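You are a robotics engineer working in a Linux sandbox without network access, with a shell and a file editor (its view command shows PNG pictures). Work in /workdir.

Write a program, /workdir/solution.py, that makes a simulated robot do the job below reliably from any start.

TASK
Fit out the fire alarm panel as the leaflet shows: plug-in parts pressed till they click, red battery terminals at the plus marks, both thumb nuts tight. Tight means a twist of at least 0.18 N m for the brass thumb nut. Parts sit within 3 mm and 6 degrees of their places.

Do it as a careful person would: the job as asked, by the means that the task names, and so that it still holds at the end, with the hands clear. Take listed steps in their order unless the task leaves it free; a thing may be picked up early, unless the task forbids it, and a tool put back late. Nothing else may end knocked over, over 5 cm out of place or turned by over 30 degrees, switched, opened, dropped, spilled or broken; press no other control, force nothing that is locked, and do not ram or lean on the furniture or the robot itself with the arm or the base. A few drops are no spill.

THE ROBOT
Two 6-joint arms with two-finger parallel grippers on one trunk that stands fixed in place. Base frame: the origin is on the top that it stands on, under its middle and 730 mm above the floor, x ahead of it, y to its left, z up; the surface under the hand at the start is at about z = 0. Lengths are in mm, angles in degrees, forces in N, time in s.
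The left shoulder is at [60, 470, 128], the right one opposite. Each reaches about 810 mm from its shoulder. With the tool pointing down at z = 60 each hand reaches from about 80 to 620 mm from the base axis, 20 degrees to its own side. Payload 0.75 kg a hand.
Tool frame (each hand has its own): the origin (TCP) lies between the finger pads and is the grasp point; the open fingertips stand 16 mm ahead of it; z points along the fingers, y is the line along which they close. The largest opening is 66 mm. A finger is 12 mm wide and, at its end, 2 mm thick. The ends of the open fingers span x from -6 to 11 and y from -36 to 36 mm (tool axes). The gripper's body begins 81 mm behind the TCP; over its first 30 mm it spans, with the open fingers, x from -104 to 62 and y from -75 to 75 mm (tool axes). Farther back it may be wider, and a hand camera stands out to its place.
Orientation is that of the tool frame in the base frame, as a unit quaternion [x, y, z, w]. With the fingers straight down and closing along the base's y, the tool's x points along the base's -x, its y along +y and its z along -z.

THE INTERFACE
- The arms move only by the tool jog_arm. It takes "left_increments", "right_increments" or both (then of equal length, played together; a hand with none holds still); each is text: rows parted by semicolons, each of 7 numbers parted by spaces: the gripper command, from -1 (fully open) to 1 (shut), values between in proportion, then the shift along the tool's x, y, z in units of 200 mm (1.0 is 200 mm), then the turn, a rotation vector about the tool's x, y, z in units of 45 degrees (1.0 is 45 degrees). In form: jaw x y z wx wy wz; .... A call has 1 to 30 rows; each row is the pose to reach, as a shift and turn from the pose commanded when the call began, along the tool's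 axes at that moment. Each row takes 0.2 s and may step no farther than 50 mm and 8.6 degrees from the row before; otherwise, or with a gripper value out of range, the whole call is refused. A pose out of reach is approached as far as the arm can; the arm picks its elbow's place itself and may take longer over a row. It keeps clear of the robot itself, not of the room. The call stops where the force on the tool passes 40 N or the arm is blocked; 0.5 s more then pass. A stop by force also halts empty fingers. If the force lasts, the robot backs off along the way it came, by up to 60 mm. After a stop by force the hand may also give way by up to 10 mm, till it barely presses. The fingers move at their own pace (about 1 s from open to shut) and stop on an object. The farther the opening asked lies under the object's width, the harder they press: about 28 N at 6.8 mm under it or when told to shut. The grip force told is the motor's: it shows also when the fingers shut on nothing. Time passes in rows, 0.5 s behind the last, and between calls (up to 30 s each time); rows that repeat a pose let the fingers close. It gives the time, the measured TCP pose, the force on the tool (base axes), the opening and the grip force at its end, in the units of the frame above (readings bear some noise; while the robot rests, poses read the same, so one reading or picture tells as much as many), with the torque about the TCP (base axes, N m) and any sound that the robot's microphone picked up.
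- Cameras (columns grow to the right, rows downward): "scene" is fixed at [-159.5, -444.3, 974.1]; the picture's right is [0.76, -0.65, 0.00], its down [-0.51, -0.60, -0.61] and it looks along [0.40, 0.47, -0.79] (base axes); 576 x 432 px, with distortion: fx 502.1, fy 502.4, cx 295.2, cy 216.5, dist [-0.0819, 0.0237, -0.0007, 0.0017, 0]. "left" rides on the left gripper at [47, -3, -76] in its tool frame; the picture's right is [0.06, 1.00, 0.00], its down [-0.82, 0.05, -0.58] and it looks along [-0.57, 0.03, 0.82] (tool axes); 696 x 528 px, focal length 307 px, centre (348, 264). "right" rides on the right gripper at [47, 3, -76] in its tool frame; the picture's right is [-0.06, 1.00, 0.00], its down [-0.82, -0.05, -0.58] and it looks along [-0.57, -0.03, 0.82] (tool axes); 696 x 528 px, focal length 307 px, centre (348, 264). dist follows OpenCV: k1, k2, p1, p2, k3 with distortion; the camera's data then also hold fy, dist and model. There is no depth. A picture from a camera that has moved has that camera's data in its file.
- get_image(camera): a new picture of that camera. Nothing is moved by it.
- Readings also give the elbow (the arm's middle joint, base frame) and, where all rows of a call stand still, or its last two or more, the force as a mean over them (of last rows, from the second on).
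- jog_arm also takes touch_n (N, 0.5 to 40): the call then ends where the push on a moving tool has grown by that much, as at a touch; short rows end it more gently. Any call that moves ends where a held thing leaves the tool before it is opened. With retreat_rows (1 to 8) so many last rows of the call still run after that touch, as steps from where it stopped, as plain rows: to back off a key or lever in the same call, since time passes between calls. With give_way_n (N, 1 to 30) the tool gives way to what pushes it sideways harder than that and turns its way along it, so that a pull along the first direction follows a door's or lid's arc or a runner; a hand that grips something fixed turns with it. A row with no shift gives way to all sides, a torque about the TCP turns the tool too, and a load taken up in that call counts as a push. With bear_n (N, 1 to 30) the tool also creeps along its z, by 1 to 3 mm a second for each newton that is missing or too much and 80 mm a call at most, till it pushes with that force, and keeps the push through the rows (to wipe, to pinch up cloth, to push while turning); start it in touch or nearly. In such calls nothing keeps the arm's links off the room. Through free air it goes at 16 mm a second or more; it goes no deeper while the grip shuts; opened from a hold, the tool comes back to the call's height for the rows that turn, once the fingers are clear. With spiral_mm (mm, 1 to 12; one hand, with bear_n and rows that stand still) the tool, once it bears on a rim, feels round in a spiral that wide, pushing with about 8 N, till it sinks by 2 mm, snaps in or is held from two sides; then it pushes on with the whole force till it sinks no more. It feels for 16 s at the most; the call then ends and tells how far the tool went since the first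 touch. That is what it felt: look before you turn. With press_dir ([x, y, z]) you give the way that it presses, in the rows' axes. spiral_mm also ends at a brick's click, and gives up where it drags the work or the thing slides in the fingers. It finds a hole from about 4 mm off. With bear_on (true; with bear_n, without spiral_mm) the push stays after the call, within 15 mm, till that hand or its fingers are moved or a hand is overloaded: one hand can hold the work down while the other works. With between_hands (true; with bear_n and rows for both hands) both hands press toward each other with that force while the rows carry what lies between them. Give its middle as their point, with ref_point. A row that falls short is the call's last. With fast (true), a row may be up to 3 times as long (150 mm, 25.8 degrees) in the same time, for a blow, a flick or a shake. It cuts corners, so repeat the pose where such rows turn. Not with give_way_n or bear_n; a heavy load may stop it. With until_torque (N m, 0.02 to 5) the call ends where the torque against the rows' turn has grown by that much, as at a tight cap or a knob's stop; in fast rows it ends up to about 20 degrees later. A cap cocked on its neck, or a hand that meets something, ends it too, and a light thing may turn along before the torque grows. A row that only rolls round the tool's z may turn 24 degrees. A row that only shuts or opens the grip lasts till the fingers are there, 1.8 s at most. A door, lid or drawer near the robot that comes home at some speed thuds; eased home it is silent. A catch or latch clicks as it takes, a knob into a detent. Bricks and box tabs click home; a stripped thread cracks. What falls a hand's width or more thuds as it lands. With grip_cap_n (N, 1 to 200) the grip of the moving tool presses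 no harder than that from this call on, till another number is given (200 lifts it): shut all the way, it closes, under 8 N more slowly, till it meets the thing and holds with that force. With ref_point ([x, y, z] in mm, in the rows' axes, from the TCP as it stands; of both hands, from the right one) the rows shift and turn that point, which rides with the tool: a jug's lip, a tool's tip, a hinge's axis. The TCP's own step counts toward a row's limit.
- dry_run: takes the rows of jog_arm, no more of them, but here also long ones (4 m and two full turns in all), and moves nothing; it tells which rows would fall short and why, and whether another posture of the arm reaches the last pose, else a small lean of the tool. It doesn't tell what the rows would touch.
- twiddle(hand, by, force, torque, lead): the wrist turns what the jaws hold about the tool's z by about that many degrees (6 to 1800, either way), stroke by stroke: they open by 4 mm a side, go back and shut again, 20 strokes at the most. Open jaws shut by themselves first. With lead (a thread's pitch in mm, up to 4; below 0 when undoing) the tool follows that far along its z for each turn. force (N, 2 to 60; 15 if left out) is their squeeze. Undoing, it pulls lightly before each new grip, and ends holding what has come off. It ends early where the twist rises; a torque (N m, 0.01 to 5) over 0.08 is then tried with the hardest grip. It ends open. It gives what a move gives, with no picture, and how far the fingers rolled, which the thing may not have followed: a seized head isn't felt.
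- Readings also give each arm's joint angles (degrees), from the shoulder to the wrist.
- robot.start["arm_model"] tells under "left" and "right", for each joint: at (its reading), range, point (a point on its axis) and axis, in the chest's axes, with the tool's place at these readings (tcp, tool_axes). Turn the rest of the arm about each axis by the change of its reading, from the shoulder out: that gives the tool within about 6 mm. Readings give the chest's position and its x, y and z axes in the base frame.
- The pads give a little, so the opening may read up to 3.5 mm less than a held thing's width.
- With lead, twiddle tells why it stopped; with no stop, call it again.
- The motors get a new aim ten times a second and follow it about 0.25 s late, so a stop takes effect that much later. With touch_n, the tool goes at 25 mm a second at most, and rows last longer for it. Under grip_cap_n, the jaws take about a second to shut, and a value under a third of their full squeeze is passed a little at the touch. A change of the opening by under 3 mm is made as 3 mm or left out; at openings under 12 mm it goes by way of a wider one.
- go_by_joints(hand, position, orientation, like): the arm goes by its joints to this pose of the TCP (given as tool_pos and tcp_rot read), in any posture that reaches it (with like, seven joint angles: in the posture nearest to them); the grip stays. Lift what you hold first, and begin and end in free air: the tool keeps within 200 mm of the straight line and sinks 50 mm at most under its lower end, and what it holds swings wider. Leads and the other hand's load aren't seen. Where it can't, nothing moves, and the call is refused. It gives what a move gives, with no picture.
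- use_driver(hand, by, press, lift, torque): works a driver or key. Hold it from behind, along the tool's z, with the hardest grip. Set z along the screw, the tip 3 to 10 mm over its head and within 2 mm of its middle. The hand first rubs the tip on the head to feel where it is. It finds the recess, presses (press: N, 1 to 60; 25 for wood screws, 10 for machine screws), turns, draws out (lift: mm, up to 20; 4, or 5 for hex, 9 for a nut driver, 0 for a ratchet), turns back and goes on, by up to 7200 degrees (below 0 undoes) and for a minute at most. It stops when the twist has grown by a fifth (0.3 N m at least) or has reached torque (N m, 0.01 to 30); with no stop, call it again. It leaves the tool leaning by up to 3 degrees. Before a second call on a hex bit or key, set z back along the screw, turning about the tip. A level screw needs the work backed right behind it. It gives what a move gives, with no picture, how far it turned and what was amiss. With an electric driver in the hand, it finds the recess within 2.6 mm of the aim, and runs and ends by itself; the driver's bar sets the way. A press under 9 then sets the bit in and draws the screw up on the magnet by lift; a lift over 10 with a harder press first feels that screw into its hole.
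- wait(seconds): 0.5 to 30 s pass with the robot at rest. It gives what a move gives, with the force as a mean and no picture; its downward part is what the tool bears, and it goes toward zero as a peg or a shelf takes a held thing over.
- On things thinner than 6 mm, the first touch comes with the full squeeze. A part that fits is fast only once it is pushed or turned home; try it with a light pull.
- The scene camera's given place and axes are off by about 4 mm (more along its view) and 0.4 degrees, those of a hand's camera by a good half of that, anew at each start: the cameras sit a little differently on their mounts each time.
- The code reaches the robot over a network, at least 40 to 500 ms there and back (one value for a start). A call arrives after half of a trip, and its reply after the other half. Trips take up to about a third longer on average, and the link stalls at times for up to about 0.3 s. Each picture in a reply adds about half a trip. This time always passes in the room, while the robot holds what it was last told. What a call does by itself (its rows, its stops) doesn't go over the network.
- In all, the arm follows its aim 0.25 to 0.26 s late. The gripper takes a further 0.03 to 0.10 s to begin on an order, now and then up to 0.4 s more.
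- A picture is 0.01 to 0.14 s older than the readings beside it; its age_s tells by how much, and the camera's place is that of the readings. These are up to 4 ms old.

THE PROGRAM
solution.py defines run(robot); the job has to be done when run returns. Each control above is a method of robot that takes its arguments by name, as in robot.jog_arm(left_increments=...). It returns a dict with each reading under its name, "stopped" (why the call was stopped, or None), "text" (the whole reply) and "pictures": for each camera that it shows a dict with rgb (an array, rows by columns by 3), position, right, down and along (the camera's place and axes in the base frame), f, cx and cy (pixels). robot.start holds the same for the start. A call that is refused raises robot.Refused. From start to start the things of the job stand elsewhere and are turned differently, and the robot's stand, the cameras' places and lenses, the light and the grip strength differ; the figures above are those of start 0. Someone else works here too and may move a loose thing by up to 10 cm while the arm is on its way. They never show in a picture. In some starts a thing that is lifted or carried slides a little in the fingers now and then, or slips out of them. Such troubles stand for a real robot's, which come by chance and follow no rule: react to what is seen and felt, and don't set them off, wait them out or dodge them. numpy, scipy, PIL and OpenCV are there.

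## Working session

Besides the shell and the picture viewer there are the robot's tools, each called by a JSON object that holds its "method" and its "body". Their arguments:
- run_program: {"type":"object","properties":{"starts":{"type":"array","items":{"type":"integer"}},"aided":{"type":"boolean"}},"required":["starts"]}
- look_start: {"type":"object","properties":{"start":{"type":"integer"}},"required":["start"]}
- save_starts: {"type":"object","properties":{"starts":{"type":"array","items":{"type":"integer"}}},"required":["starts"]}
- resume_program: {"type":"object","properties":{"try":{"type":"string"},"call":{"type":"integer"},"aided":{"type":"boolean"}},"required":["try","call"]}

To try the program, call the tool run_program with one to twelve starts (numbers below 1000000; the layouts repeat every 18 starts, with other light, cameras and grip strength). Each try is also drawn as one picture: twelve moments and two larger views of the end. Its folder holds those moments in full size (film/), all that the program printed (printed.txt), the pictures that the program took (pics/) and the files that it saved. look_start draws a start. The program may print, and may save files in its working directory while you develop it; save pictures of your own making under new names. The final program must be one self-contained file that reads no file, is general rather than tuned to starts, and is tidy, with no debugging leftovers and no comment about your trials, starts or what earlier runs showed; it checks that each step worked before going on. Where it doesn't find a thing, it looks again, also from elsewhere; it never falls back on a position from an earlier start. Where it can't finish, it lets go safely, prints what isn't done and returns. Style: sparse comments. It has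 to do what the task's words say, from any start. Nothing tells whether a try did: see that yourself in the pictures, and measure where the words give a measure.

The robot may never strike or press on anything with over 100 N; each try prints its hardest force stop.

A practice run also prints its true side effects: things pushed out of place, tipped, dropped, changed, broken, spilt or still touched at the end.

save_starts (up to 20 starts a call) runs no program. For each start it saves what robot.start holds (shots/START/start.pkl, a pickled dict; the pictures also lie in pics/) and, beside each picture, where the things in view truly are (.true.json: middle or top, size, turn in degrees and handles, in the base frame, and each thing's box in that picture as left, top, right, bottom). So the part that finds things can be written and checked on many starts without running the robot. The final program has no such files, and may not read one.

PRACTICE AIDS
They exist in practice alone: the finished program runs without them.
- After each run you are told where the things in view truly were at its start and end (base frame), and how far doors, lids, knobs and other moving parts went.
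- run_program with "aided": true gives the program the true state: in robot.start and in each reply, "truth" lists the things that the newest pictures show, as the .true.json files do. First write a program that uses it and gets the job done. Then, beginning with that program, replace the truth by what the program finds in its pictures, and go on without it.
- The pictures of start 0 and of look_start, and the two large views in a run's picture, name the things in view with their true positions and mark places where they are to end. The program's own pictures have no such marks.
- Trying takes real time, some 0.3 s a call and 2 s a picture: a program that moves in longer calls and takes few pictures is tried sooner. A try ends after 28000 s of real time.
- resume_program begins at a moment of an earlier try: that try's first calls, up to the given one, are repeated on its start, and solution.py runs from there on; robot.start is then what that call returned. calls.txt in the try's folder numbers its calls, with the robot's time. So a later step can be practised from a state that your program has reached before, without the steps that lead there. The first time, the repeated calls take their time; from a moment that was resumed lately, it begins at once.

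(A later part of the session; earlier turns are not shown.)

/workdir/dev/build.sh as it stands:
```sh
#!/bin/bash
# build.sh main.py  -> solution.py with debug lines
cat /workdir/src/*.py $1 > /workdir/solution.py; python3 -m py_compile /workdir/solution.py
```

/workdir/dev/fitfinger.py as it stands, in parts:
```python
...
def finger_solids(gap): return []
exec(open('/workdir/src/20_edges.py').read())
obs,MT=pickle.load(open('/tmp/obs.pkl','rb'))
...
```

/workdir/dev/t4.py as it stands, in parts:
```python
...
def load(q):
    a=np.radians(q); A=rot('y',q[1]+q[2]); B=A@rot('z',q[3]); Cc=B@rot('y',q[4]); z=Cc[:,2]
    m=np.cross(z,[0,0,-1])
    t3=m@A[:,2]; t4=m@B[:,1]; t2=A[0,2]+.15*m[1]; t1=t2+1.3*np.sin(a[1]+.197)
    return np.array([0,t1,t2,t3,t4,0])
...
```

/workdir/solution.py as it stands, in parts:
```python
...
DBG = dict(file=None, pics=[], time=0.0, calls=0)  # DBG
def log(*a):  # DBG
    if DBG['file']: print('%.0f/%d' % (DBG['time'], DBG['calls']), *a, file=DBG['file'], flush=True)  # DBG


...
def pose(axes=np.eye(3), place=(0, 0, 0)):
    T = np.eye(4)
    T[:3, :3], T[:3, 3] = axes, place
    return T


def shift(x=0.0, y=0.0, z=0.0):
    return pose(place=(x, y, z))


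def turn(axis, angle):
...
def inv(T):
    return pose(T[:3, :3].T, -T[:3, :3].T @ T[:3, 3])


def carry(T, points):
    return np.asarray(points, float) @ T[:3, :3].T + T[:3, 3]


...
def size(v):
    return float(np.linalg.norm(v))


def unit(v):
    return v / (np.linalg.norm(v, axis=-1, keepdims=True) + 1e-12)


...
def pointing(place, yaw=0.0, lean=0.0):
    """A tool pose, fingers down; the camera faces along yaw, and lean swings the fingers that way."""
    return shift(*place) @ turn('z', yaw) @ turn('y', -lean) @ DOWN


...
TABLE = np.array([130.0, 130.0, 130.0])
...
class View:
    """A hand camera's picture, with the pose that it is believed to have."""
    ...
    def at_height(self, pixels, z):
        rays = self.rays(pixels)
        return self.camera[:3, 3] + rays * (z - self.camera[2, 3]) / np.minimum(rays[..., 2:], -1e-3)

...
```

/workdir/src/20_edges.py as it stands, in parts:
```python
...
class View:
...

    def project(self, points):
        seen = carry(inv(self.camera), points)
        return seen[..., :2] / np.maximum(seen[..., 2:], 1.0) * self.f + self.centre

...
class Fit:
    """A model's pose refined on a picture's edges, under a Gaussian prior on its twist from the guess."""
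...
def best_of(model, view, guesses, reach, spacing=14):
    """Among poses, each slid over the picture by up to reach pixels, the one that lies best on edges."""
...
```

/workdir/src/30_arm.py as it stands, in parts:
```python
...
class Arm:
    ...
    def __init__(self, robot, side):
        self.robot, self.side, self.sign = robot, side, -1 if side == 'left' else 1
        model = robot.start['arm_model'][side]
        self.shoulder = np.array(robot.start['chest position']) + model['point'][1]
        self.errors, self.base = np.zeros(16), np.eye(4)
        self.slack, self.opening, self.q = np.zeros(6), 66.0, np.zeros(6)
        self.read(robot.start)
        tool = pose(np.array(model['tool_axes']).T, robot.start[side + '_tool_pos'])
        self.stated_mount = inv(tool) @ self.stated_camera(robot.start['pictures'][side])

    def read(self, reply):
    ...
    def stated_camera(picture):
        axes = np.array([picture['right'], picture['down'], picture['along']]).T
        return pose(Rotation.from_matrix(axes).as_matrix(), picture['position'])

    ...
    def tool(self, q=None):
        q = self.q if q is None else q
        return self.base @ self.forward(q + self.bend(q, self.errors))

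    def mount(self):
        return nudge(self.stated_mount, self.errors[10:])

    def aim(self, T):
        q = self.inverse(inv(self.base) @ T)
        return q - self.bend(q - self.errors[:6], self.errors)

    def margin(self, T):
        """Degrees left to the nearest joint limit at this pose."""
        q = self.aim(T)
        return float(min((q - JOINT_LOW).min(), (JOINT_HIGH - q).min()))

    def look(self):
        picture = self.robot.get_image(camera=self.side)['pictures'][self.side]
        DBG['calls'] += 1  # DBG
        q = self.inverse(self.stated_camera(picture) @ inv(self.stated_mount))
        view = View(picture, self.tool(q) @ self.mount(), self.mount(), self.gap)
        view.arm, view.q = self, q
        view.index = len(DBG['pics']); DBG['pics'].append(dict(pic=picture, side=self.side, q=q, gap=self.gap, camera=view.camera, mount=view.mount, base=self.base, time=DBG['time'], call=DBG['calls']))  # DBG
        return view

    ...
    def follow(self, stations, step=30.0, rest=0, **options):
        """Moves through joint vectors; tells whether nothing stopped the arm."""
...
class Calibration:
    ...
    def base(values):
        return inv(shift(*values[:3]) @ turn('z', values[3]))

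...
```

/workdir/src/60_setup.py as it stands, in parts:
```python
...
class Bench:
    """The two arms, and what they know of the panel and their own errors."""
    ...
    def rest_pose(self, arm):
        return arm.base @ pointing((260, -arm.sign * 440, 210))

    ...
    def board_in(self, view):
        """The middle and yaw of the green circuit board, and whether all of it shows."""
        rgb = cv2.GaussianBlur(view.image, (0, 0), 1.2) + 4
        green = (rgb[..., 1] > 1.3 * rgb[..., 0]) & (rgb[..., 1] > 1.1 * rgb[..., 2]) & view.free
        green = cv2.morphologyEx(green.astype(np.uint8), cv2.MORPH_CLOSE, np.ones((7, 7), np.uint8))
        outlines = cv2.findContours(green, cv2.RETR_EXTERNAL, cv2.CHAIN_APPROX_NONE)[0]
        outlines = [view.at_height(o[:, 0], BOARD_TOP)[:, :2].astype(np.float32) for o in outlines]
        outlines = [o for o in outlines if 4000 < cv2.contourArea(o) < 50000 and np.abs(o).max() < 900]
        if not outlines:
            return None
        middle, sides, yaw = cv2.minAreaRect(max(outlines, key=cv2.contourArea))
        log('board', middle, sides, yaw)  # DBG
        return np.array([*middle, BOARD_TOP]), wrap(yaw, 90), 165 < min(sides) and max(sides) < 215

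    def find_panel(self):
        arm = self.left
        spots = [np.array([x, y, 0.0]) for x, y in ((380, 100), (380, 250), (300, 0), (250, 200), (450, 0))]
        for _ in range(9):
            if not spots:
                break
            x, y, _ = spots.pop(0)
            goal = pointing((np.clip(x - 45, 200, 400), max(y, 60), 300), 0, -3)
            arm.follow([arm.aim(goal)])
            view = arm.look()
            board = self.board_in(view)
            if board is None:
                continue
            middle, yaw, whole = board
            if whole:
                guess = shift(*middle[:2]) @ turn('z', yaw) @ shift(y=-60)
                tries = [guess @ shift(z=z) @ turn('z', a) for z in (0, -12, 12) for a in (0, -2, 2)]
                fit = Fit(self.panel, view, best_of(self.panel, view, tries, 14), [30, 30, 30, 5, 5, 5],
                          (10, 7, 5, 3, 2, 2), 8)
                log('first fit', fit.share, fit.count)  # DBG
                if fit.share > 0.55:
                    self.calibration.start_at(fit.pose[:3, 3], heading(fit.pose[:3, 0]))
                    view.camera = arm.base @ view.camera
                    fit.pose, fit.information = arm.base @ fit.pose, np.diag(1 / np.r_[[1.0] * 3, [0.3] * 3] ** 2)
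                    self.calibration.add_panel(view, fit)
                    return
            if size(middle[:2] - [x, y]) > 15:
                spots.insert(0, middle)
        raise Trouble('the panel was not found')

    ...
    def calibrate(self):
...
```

View /tmp/m.png

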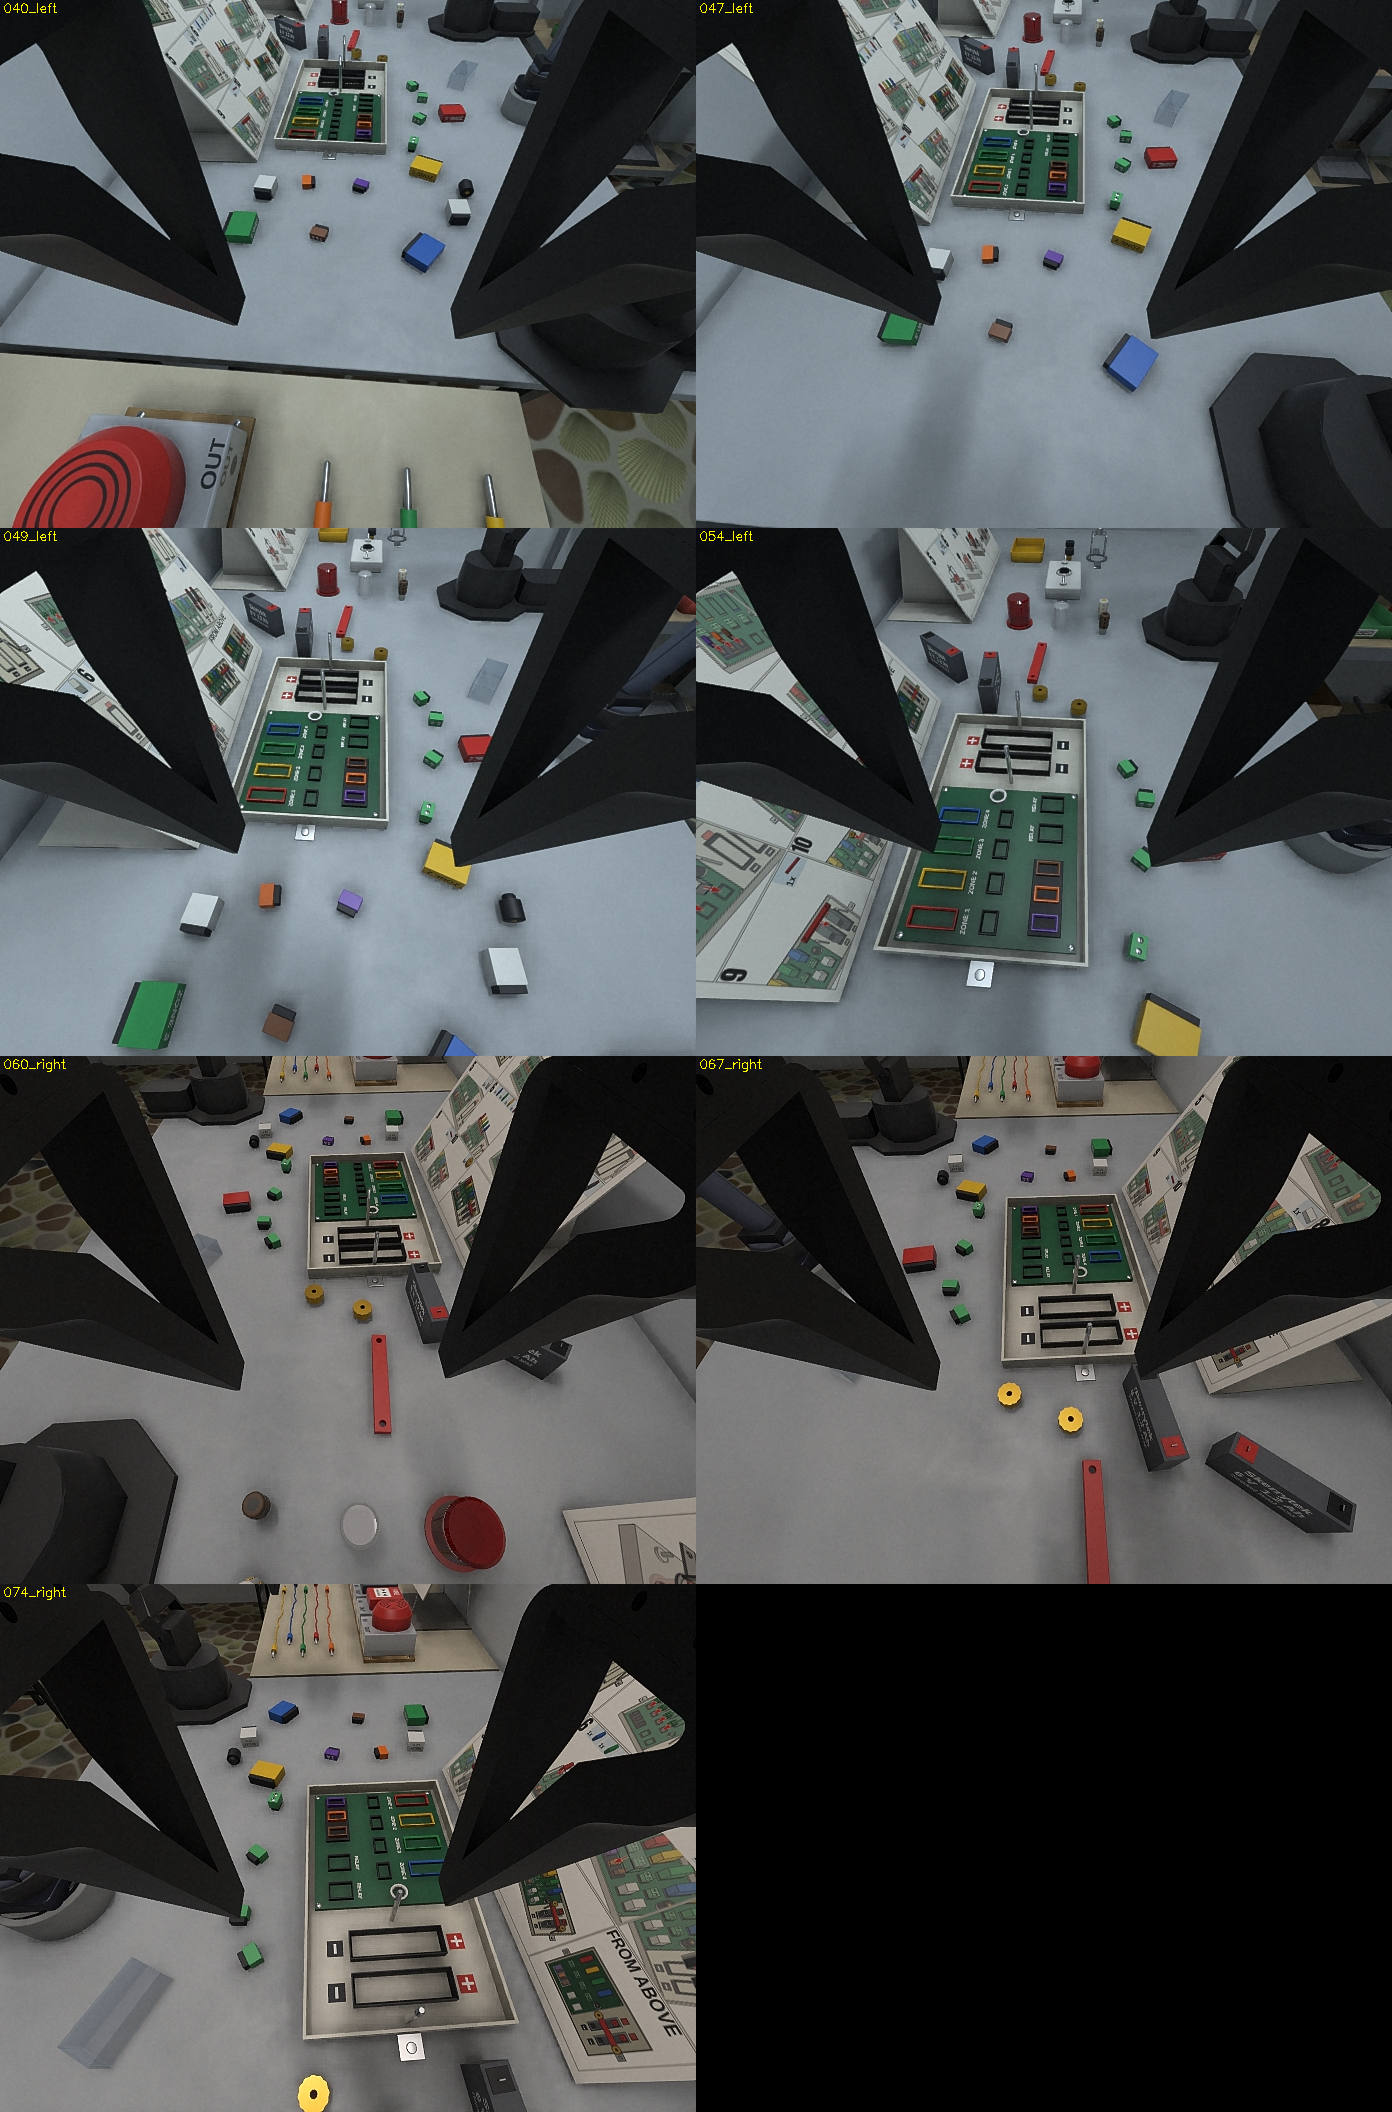

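```bash
cd /workdir; cat > /tmp/a.py <<'E'
import sys,pickle; sys.path.insert(0,'/workdir')
from solution import *
for run in ('006_start0','006_start1','006_start2'):
    D=pickle.load(open(f'runs/{run}/dbg.pkl','rb'))
    for i,p in enumerate(D['pics']):
        v=View(p['pic'],inv(p['base'])@p['camera'],p['mount'],p['gap'])
        uv=np.stack(np.meshgrid(np.arange(4,696,8),np.arange(4,528,8)),-1).reshape(-1,2)
        P=v.at_height(uv,0); ok=v.free[uv[:,1],uv[:,0]]&(P[:,0]>60)&(P[:,0]<480)&(np.abs(P[:,1])<500)&~((P[:,0]>280)&(np.abs(P[:,1]-30)<220))
        c=v.image[uv[ok,1],uv[ok,0]]
        m=np.median(c,0); print(run,i,p['side'],ok.sum(),m,(m/m.mean()).round(3), np.percentile(c[:,1],[10,25,75,90])/m[1])
E
python3 /tmp/a.py; python3 - <<'E'
import json,glob,numpy as np
for s in range(18):
    t={}
    for f in glob.glob(f'/workdir/shots/{s}/pics/*.true.json'):
        d=json.load(open(f))
        d=d if isinstance(d,list) else d.get('things',d)
        for x in d:
            if s==0 and not t: print(x)
            t[x.get('name')+str(x.get('middle',x.get('top')))]=x
    print(s,[ (x['name'],x.get('middle',x.get('top')),x.get('turn')) for x in t.values() if 'panel' in x['name'] or 'leaf' in x['name']],len(t))
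E
```

```text
006_start0 0 left 1314 [120. 116. 114.] [1.03 0.99 0.98] [0.45 0.83 1.1  1.14]
006_start0 1 left 859 [117. 115. 114.] [1.01 1.   0.99] [0.52 0.86 1.11 1.19]
006_start0 2 left 1015 [128. 127. 126.] [1.01 1.   0.99] [0.7  0.92 1.07 1.13]
006_start0 3 left 1035 [127. 123. 123.] [1.02 0.99 0.99] [0.54 0.89 1.12 1.19]
006_start0 4 left 828 [119. 118. 118.] [1.01 1.   1.  ] [0.62 0.88 1.13 1.19]
006_start0 5 left 850 [122. 121. 120.] [1.01 1.   0.99] [0.6  0.87 1.12 1.18]
006_start0 6 left 1937 [137. 136. 135.] [1.01 1.   0.99] [0.72 0.85 1.04 1.07]
006_start0 7 left 843 [110. 109. 108.] [1.01 1.   0.99] [0.64 0.87 1.12 1.19]
006_start0 8 left 1977 [133. 133. 131.] [1.   1.   0.99] [0.31 0.86 1.04 1.06]
006_start1 0 left 1350 [168.  168.  166.5] [1.   1.   0.99] [0.55 0.85 1.08 1.12]
006_start1 1 left 913 [166. 166. 164.] [1.   1.   0.99] [0.63 0.86 1.1  1.14]
006_start1 2 left 1089 [162. 164. 162.] [1.   1.01 1.  ] [0.83 0.92 1.05 1.08]
006_start1 3 left 1168 [152. 153. 151.] [1.   1.01 0.99] [0.58 0.85 1.08 1.12]
006_start1 4 left 911 [135. 135. 134.] [1. 1. 1.] [0.64 0.86 1.1  1.15]
006_start1 5 left 1986 [162. 164. 163.] [0.99 1.01 1.  ] [0.66 0.87 1.04 1.07]
006_start1 6 left 901 [156. 156. 154.] [1.   1.   0.99] [0.56 0.87 1.11 1.15]
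006_start1 7 left 910 [165. 166. 165.] [1. 1. 1.] [0.69 0.88 1.11 1.15]
006_start1 8 left 1960 [152. 153. 152.] [1. 1. 1.] [0.42 0.84 1.07 1.09]
006_start2 0 left 1351 [127. 140. 147.] [0.92 1.01 1.07] [0.67 0.89 1.06 1.09]
006_start2 1 left 1130 [120. 132. 141.] [0.92 1.01 1.08] [0.77 0.89 1.08 1.11]
006_start2 2 left 1538 [129. 142. 149.] [0.92 1.01 1.06] [0.75 0.89 1.04 1.06]
006_start2 3 left 1399 [153. 168. 177.] [0.92 1.01 1.07] [0.69 0.89 1.02 1.04]
006_start2 4 left 1204 [138.  151.5 161. ] [0.92 1.01 1.07] [0.69 0.81 1.06 1.08]
006_start2 5 left 1419 [125. 138. 146.] [0.92 1.01 1.07] [0.73 0.89 1.04 1.06]
006_start2 6 left 1424 [127. 139. 148.] [0.92 1.01 1.07] [0.78 0.93 1.04 1.06]
006_start2 7 right 1350 [117. 114. 113.] [1.02 0.99 0.99] [0.78 0.89 1.07 1.11]
006_start2 8 right 1821 [120. 118. 116.] [1.02 1.   0.98] [0.66 0.86 1.06 1.08]
006_start2 9 right 1627 [128. 128. 126.] [1.   1.   0.99] [0.58 0.8  1.05 1.07]
006_start2 10 right 1437 [125. 123. 122.] [1.01 1.   0.99] [0.71 0.8  1.07 1.11]
006_start2 11 right 1679 [123. 122. 120.] [1.01 1.   0.99] [0.64 0.87 1.06 1.1 ]
006_start2 12 right 1503 [137. 135. 134.] [1.01 1.   0.99] [0.83 0.93 1.03 1.05]
006_start2 13 left 730 [140. 154. 163.] [0.92 1.01 1.07] [0.58 0.94 1.02 1.03]
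006_start2 14 left 1595 [131. 144. 153.] [0.92 1.01 1.07] [0.32 0.83 1.06 1.08]
006_start2 15 left 1605 [141. 155. 164.] [0.92 1.01 1.07] [0.74 0.86 1.05 1.08]
006_start2 16 left 1098 [128. 140. 148.] [0.92 1.01 1.07] [0.82 0.94 1.02 1.04]
006_start2 17 right 1681 [128. 127. 127.] [1. 1. 1.] [0.24 0.81 1.04 1.06]
006_start2 18 right 1665 [125. 124. 123.] [1.01 1.   0.99] [0.68 0.86 1.03 1.06]
006_start2 19 right 1196 [136. 135. 134.] [1.01 1.   0.99] [0.69 0.87 1.04 1.06]
{'name': 'standby battery', 'centre': [426.0, -213.0, 29.0], 'size': [24.0, 97.0, 57.0], 'yaw': -86.0, 'tilt': 0, 'foot_top_z': [0.0, 57.0], 'box': [409, 260, 449, 305]}
0 [] 11
1 [] 11
2 [] 11
3 [] 11
4 [] 11
5 [] 11
6 [] 11
7 [] 11
8 [] 11
9 [] 11
10 [] 11
11 [] 11
12 [] 11
13 [] 11
14 [] 11
15 [] 11
16 [] 11
17 [] 11
```

```bash
cd /workdir; python3 - <<'E'
import re
p='src/20_edges.py'; s=open(p).read()
s=s.replace('''    def project(self, points):''','''    def table_tint(self):
        """The camera's colour cast, from the grey table to the sides of the robot."""
        uv = np.stack(np.meshgrid(np.arange(2, self.width, 5), np.arange(2, self.height, 5)), -1).reshape(-1, 2)
        x, y, _ = self.at_height(uv, 0).T
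        uv = uv[self.free[uv[:, 1], uv[:, 0]] & (x > 120) & (x < 560) & (np.abs(y) < 540) & (np.abs(y) > 240)]
        colours = self.image[uv[:, 1], uv[:, 0]]
        return np.median(colours / (colours.mean(1, keepdims=True) + 1), 0) if len(uv) > 300 else np.ones(3)

    def balance(self, tint):
        """Scales the picture so that the table has its usual grey."""
        small = cv2.resize(self.image, None, fx=0.125, fy=0.125, interpolation=cv2.INTER_AREA) / tint
        level = small.mean(2)
        greys = level[(np.ptp(small, axis=2) < 0.04 * level) & (level > 75)]
        gain = TABLE[0] / np.percentile(greys, 60) if len(greys) > 250 else 0.95
        self.image *= (np.clip(gain, 0.55, 1.6) / tint).astype(np.float32)

    def project(self, points):''')
open(p,'w').write(s)
p='src/30_arm.py'; s=open(p).read()
s=s.replace('''        self.stated_mount = inv(tool) @ self.stated_camera(robot.start['pictures'][side])
''','''        picture = robot.start['pictures'][side]
        self.stated_mount = inv(tool) @ self.stated_camera(picture)
        self.tint = View(picture, self.stated_camera(picture), self.stated_mount, self.gap).table_tint()
''')
s=s.replace('''        view.arm, view.q = self, q
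''','''        view.arm, view.q = self, q
        view.balance(self.tint)
''')
s=s.replace("base=self.base, time","base=self.base, tint=self.tint, time")
open(p,'w').write(s)
p='src/60_setup.py'; s=open(p).read()
s=s.replace("green = (rgb[..., 1] > 1.3 * rgb[..., 0]) & (rgb[..., 1] > 1.1 * rgb[..., 2]) & view.free","green = (rgb @ [-0.5, 1, -0.5] > 0.13 * rgb.mean(2)) & view.free")
s=s.replace('''        green = cv2.morphologyEx(green.astype(np.uint8), cv2.MORPH_CLOSE, np.ones((7, 7), np.uint8))
''','''        green = cv2.morphologyEx(green.astype(np.uint8), cv2.MORPH_CLOSE, np.ones((5, 5), np.uint8))
''')
s=s.replace("goal = pointing((np.clip(x - 45, 200, 400), max(y, 60), 300), 0, -3)","goal = pointing((np.clip(x - 15, 200, 400), max(y, 60), 290), 0, -6)")
open(p,'w').write(s)
E
cat > dev/main_survey.py <<'E'


def run(robot):
    DBG['file']=open('log.txt','w')
    try:
        b=Bench(robot); b.calibrate()
        for arm,vs in ((b.left,((400,520,-90),(230,500,-90),(380,330,-90),(200,300,-90),(230,120,-90))),(b.right,((400,-430,90),(230,-400,90),(380,-270,90),(210,-160,90)))):
            for x,y,yaw in vs:
                g=arm.base@pointing((x,y,230),yaw,-8); log('margin',arm.margin(g)); arm.follow([arm.aim(g)]); arm.look()
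            arm.follow([arm.aim(b.rest_pose(arm))])
        DBG['cal']=b.calibration.values
        for p in DBG['pics']:
            a=b.left if p['side']=='left' else b.right; p['final']=a.tool(p['q'])@a.mount(); p['fmount']=a.mount(); p['fbase']=a.base
    finally:
        DBG.pop('file').close(); DBG['file']=None; pickle.dump(DBG,open('dbg.pkl','wb'))
E
dev/build.sh dev/main_survey.py
cat > /tmp/a.py <<'E'
import sys,pickle; sys.path.insert(0,'/workdir')
from solution import *
import solution
solution.DBG['file']=sys.stdout
class R: pass
for s in range(18):
    r=R(); r.start=pickle.load(open(f'shots/{s}/start.pkl','rb')); b=Bench(r); print(s,b.left.tint,b.right.tint, r.start['left_tool_pos'], r.start['right_tool_pos'])
for run,s in (('006_start0',0),('006_start1',1),('006_start2',2)):
    r=R(); r.start=pickle.load(open(f'shots/{s}/start.pkl','rb')); b=Bench(r)
    D=pickle.load(open(f'runs/{run}/dbg.pkl','rb'))
    for i,p in enumerate(D['pics'][:9 if s<2 else 1]):
        view=View(p['pic'],p['camera'],p['mount'],p['gap']); view.balance(b.left.tint)
        middle,yaw,whole=b.board_in(view)
        if whole:
            guess = shift(*middle[:2]) @ turn('z', yaw) @ shift(y=-60)
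            tries = [guess @ shift(z=z) @ turn('z', a) for z in (0, -12, 12) for a in (0, -2, 2)]
            fit = Fit(b.panel, view, best_of(b.panel, view, tries, 14), [30, 30, 30, 5, 5, 5],(10, 7, 5, 3, 2, 2), 8)
            print('   ',fit.share,fit.count,fit.pose[:3,3])
g=b.left.aim(pointing((365,100,290),0,-6)); print(g, b.left.margin(pointing((365,100,290),0,-6)))
for arm,vs in ((b.left,((400,520,-90),(230,500,-90),(380,330,-90),(200,300,-90),(230,120,-90))),(b.right,((400,-430,90),(230,-400,90),(380,-270,90),(210,-160,90)))):
    for x,y,yaw in vs:
        g=pointing((x,y,230),yaw,-8); print(arm.aim(g),arm.margin(g))
E
python3 /tmp/a.py
```

```text
0 [1.   0.99 0.99] [1.03 0.99 0.95] [374.9, 345.3, 262.5] [395.2, -469.0, 203.1]
1 [0.99 1.   0.99] [0.97 1.   1.  ] [276.0, 221.3, 325.1] [288.2, -21.1, 240.2]
2 [0.91 1.   1.07] [1.   0.99 0.99] [303.8, 180.1, 242.0] [287.2, -32.5, 263.5]
3 [0.94 0.98 1.05] [0.94 1.   1.05] [347.2, 232.2, 242.3] [339.3, -97.4, 241.3]
4 [1.   1.01 0.97] [0.95 1.02 1.01] [343.5, 237.7, 242.3] [287.7, -25.7, 240.3]
5 [0.96 1.   1.02] [0.94 1.01 1.03] [332.8, 253.4, 271.5] [346.7, -65.7, 240.2]
6 [0.96 1.   1.02] [0.97 1.01 1.  ] [363.3, 399.9, 311.6] [395.5, -469.1, 203.4]
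7 [0.96 1.   1.02] [0.98 1.   1.01] [292.5, 199.3, 290.3] [285.7, -43.3, 263.9]
8 [0.97 1.01 0.98] [0.99 1.   0.99] [271.2, 226.9, 324.5] [395.7, -469.4, 203.6]
9 [0.98 0.99 1.  ] [1.   0.99 0.98] [351.5, 225.7, 241.6] [287.9, -24.6, 240.4]
10 [0.95 1.   1.04] [0.94 0.99 1.05] [313.9, 160.4, 241.8] [279.9, -71.6, 268.9]
11 [0.98 1.   1.  ] [1.02 0.99 0.95] [347.8, 231.3, 242.1] [287.7, -23.3, 240.5]
12 [0.96 1.   1.03] [0.96 0.99 1.03] [376.2, 283.6, 242.4] [341.3, -89.2, 240.5]
13 [0.93 1.   1.04] [0.94 1.   1.03] [405.4, 374.9, 272.8] [289.2, -7.7, 240.0]
14 [0.94 1.01 1.03] [0.96 1.01 1.02] [359.4, 320.8, 295.9] [349.9, -48.2, 240.3]
15 [0.97 1.02 0.98] [1.02 1.01 0.94] [313.5, 161.6, 241.6] [343.0, -85.0, 240.8]
16 [1.04 0.99 0.95] [0.97 0.99 1.01] [330.2, 256.4, 242.1] [350.7, -43.2, 242.4]
17 [0.98 1.01 0.99] [0.97 1.01 1.  ] [311.4, 279.2, 266.6] [288.6, -16.6, 240.3]
0/38 board (409.3647766113281, 125.07725524902344) (183.74691772460938, 189.9122314453125) 1.1634209156036377
    0.9275 800 [408.79  64.17  -2.4 ]
0/38 board (405.45440673828125, 125.16543579101562) (179.17311096191406, 186.6156768798828) 1.3666527271270752
    0.9227642276422764 984 [406.33  64.42  -6.75]
0/38 board (406.70074462890625, 135.39767456054688) (180.09828186035156, 178.44970703125) 89.46671295166016
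    0.53315649867374 754 [407.92  69.67  -2.87]
0/38 board (409.187744140625, 126.69517517089844) (180.71832275390625, 187.1669921875) 0.7932348847389221
    0.9152941176470588 850 [409.31  66.    -5.78]
0/38 board (405.67291259765625, 125.01887512207031) (178.56776428222656, 186.17874145507812) 1.4135364294052124
    0.9132111861137898 1037 [406.39  64.46  -7.29]
0/38 board (404.50946044921875, 126.09873962402344) (179.5748748779297, 186.72157287597656) 0.5922591090202332
    0.9243781094527364 1005 [406.33  64.44  -6.99]
0/38 board (414.3431091308594, 125.34099578857422) (194.8050537109375, 189.89093017578125) 89.95954132080078
    0.8788774002954209 677 [411.4   61.5    4.94]
0/38 board (404.41668701171875, 126.08863830566406) (178.77609252929688, 186.43331909179688) 0.4944075644016266
    0.9150849150849151 1001 [406.43  64.35  -7.32]
0/38 board (421.5364990234375, 136.46871948242188) (165.0441436767578, 193.07785034179688) 88.55158996582031
    0.9279069767441861 430 [415.78  62.66   3.91]
0/40 board (413.6690673828125, 87.019775390625) (187.3833770751953, 183.65939331054688) 88.97503662109375
    0.4795031055900621 805 [410.02  23.16  10.57]
0/40 board (408.5410461425781, 87.23072814941406) (184.4719696044922, 179.37196350097656) 89.24935150146484
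    0.8723618090452261 995 [407.08  25.53 -11.05]
0/40 board (398.4423828125, 102.36613464355469) (171.15074157714844, 175.81141662597656) 87.42721557617188
    0.5091678420310296 709 [399.26  31.44 -15.29]
0/40 board (410.46649169921875, 88.61914825439453) (185.0579071044922, 181.06321716308594) 89.28353118896484
    0.88 850 [409.02  26.91 -10.11]
0/40 board (410.1759948730469, 85.90290832519531) (186.20077514648438, 180.82225036621094) 89.23486328125
    0.87782340862423 974 [408.17  24.67  -9.73]
0/40 board (439.0460205078125, 66.89230346679688) (203.4198455810547, 202.6053466796875) 88.19013977050781
    0.3469387755102041 539 [450.4    4.23  19.96]
0/40 board (407.4927978515625, 87.32759094238281) (184.73651123046875, 179.60240173339844) 89.51337432861328
    0.87857847976308 1013 [406.08  25.98 -11.31]
0/40 board (410.0078430175781, 84.00837707519531) (185.20846557617188, 181.50791931152344) 89.07498168945312
    0.8733798604187437 1003 [407.36  22.18  -8.82]
0/40 board (423.8198547363281, 119.07891082763672) (119.0728759765625, 191.63427734375) 85.33982849121094
0/42 board (400.9245300292969, 73.91377258300781) (183.25418090820312, 189.6167755126953) 2.0139012336730957
    0.9053549190535491 803 [400.82  13.48   1.1 ]
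[ 48.63  42.57  11.28   5.88 129.98  52.26] -7.980285401772306
[ -3.74  -3.62  94.33  -7.98  88.78 -93.6 ] 33.22283748698753
[ -0.74 -36.25 122.01  -8.02  94.09 -91.33] 27.90789304941947
[ 27.67   0.29  89.75  -7.09  93.66 -62.55] 28.3387020838895
[ 54.71 -22.14 112.32  -4.64  96.34 -35.54] 25.659625184463238
[ 65.77  10.75  76.22  -3.33 100.32 -24.61] 21.680447936787488
[ 11.28  -2.49  93.03  -7.85  91.02 -78.76] 30.98105250051364
[ 29.91 -31.08 118.85  -6.97  96.19 -60.6 ] 25.81096206078813
[ 35.45   6.41  82.06  -6.55  96.15 -54.99] 25.851440362970507
[ 66.06   1.88  87.82  -3.27  97.61 -24.17] 24.39102472738196
```

```bash
cd /workdir; python3 - <<'E'
p='src/30_arm.py'; s=open(p).read()
s=s.replace('''    def look(self):''','''    def viewing(self, target, distance, yaw, lean, row=200):
        """The tool pose that shows the target in the middle of that row of the picture."""
        T = pointing((0, 0, 0), yaw, lean)
        camera = T @ self.mount()
        return shift(*(target - carry(camera, distance * unit(np.array([0, (row - 264) / 307, 1]))))) @ T

    def look(self):''')
open(p,'w').write(s)
p='src/60_setup.py'; s=open(p).read()
s=s.replace('''            x, y, _ = spots.pop(0)
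            goal = pointing((np.clip(x - 15, 200, 400), max(y, 60), 290), 0, -6)
            arm.follow([arm.aim(goal)])
''','''            spot = spots.pop(0)
            goals = [arm.viewing(spot, 330, -35, lean, 170) for lean in (-5, 0, 5, 10, 15, 20, 30)]
            arm.follow([arm.aim(next((goal for goal in goals if arm.margin(goal) > 3), goals[-1]))])
''')
s=s.replace("if size(middle[:2] - [x, y]) > 15:","if size(middle[:2] - spot[:2]) > 15:")
s=s.replace("if fit.share > 0.55:\n                    self.calibration.start_at","if fit.share > 0.7:\n                    self.calibration.start_at")
s=s.replace("((380, 100), (380, 250), (300, 0), (250, 200), (450, 0))","((390, 90), (390, 220), (300, 0), (250, 200), (430, -20))")
open(p,'w').write(s)
E
dev/build.sh dev/main_survey.py
cat > /tmp/a.py <<'E'
import sys,pickle; sys.path.insert(0,'/workdir')
from solution import *
class R: pass
r=R(); r.start=pickle.load(open(f'shots/0/start.pkl','rb')); b=Bench(r)
for spot in ((390, 90), (390, 220), (300, 0), (250, 200), (430, -20)):
    for lean in (-5,0,5,10,20):
        g=b.left.viewing(np.r_[spot,0.],330,-35,lean,170); print(spot,lean,g[:3,3],b.left.margin(g))
E
python3 /tmp/a.py
```

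```text
(390, 90) -5 [359.86 107.27 241.93] 11.719077646566191
(390, 90) 0 [342.69 119.29 238.  ] 23.307166163237838
(390, 90) 5 [325.88 131.07 232.25] 33.010488377110065
(390, 90) 10 [309.53 142.51 224.73] 41.84391203294646
(390, 90) 20 [278.76 164.06 204.64] 51.93039019284953
(390, 220) -5 [359.86 237.27 241.93] 22.601547480631822
(390, 220) 0 [342.69 249.29 238.  ] 30.185882885042133
(390, 220) 5 [325.88 261.07 232.25] 37.37443412050763
(390, 220) 10 [309.53 272.51 224.73] 44.28397303503401
(390, 220) 20 [278.76 294.06 204.64] 44.81139787825302
(300, 0) -5 [269.86  17.27 241.93] 3.0043817854081
(300, 0) 0 [252.69  29.29 238.  ] 18.645660745790735
(300, 0) 5 [235.88  41.07 232.25] 28.993158252775416
(300, 0) 10 [219.53  52.51 224.73] 37.79737585022143
(300, 0) 20 [188.76  74.06 204.64] 41.51625366125212
(250, 200) -5 [219.86 217.27 241.93] 25.944289715100112
(250, 200) 0 [202.69 229.29 238.  ] 31.148560130688068
(250, 200) 5 [185.88 241.07 232.25] 36.00675219797749
(250, 200) 10 [169.53 252.51 224.73] 40.41287160377395
(250, 200) 20 [138.76 274.06 204.64] 37.867028679748984
(430, -20) -5 [399.86  -2.73 241.93] -7.723416031482401
(430, -20) 0 [382.69   9.29 238.  ] -7.723416031482401
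(430, -20) 5 [365.88  21.07 232.25] -7.723416031482401
(430, -20) 10 [349.53  32.51 224.73] 29.511846338264874
(430, -20) 20 [318.76  54.06 204.64] 52.31863061463139
```

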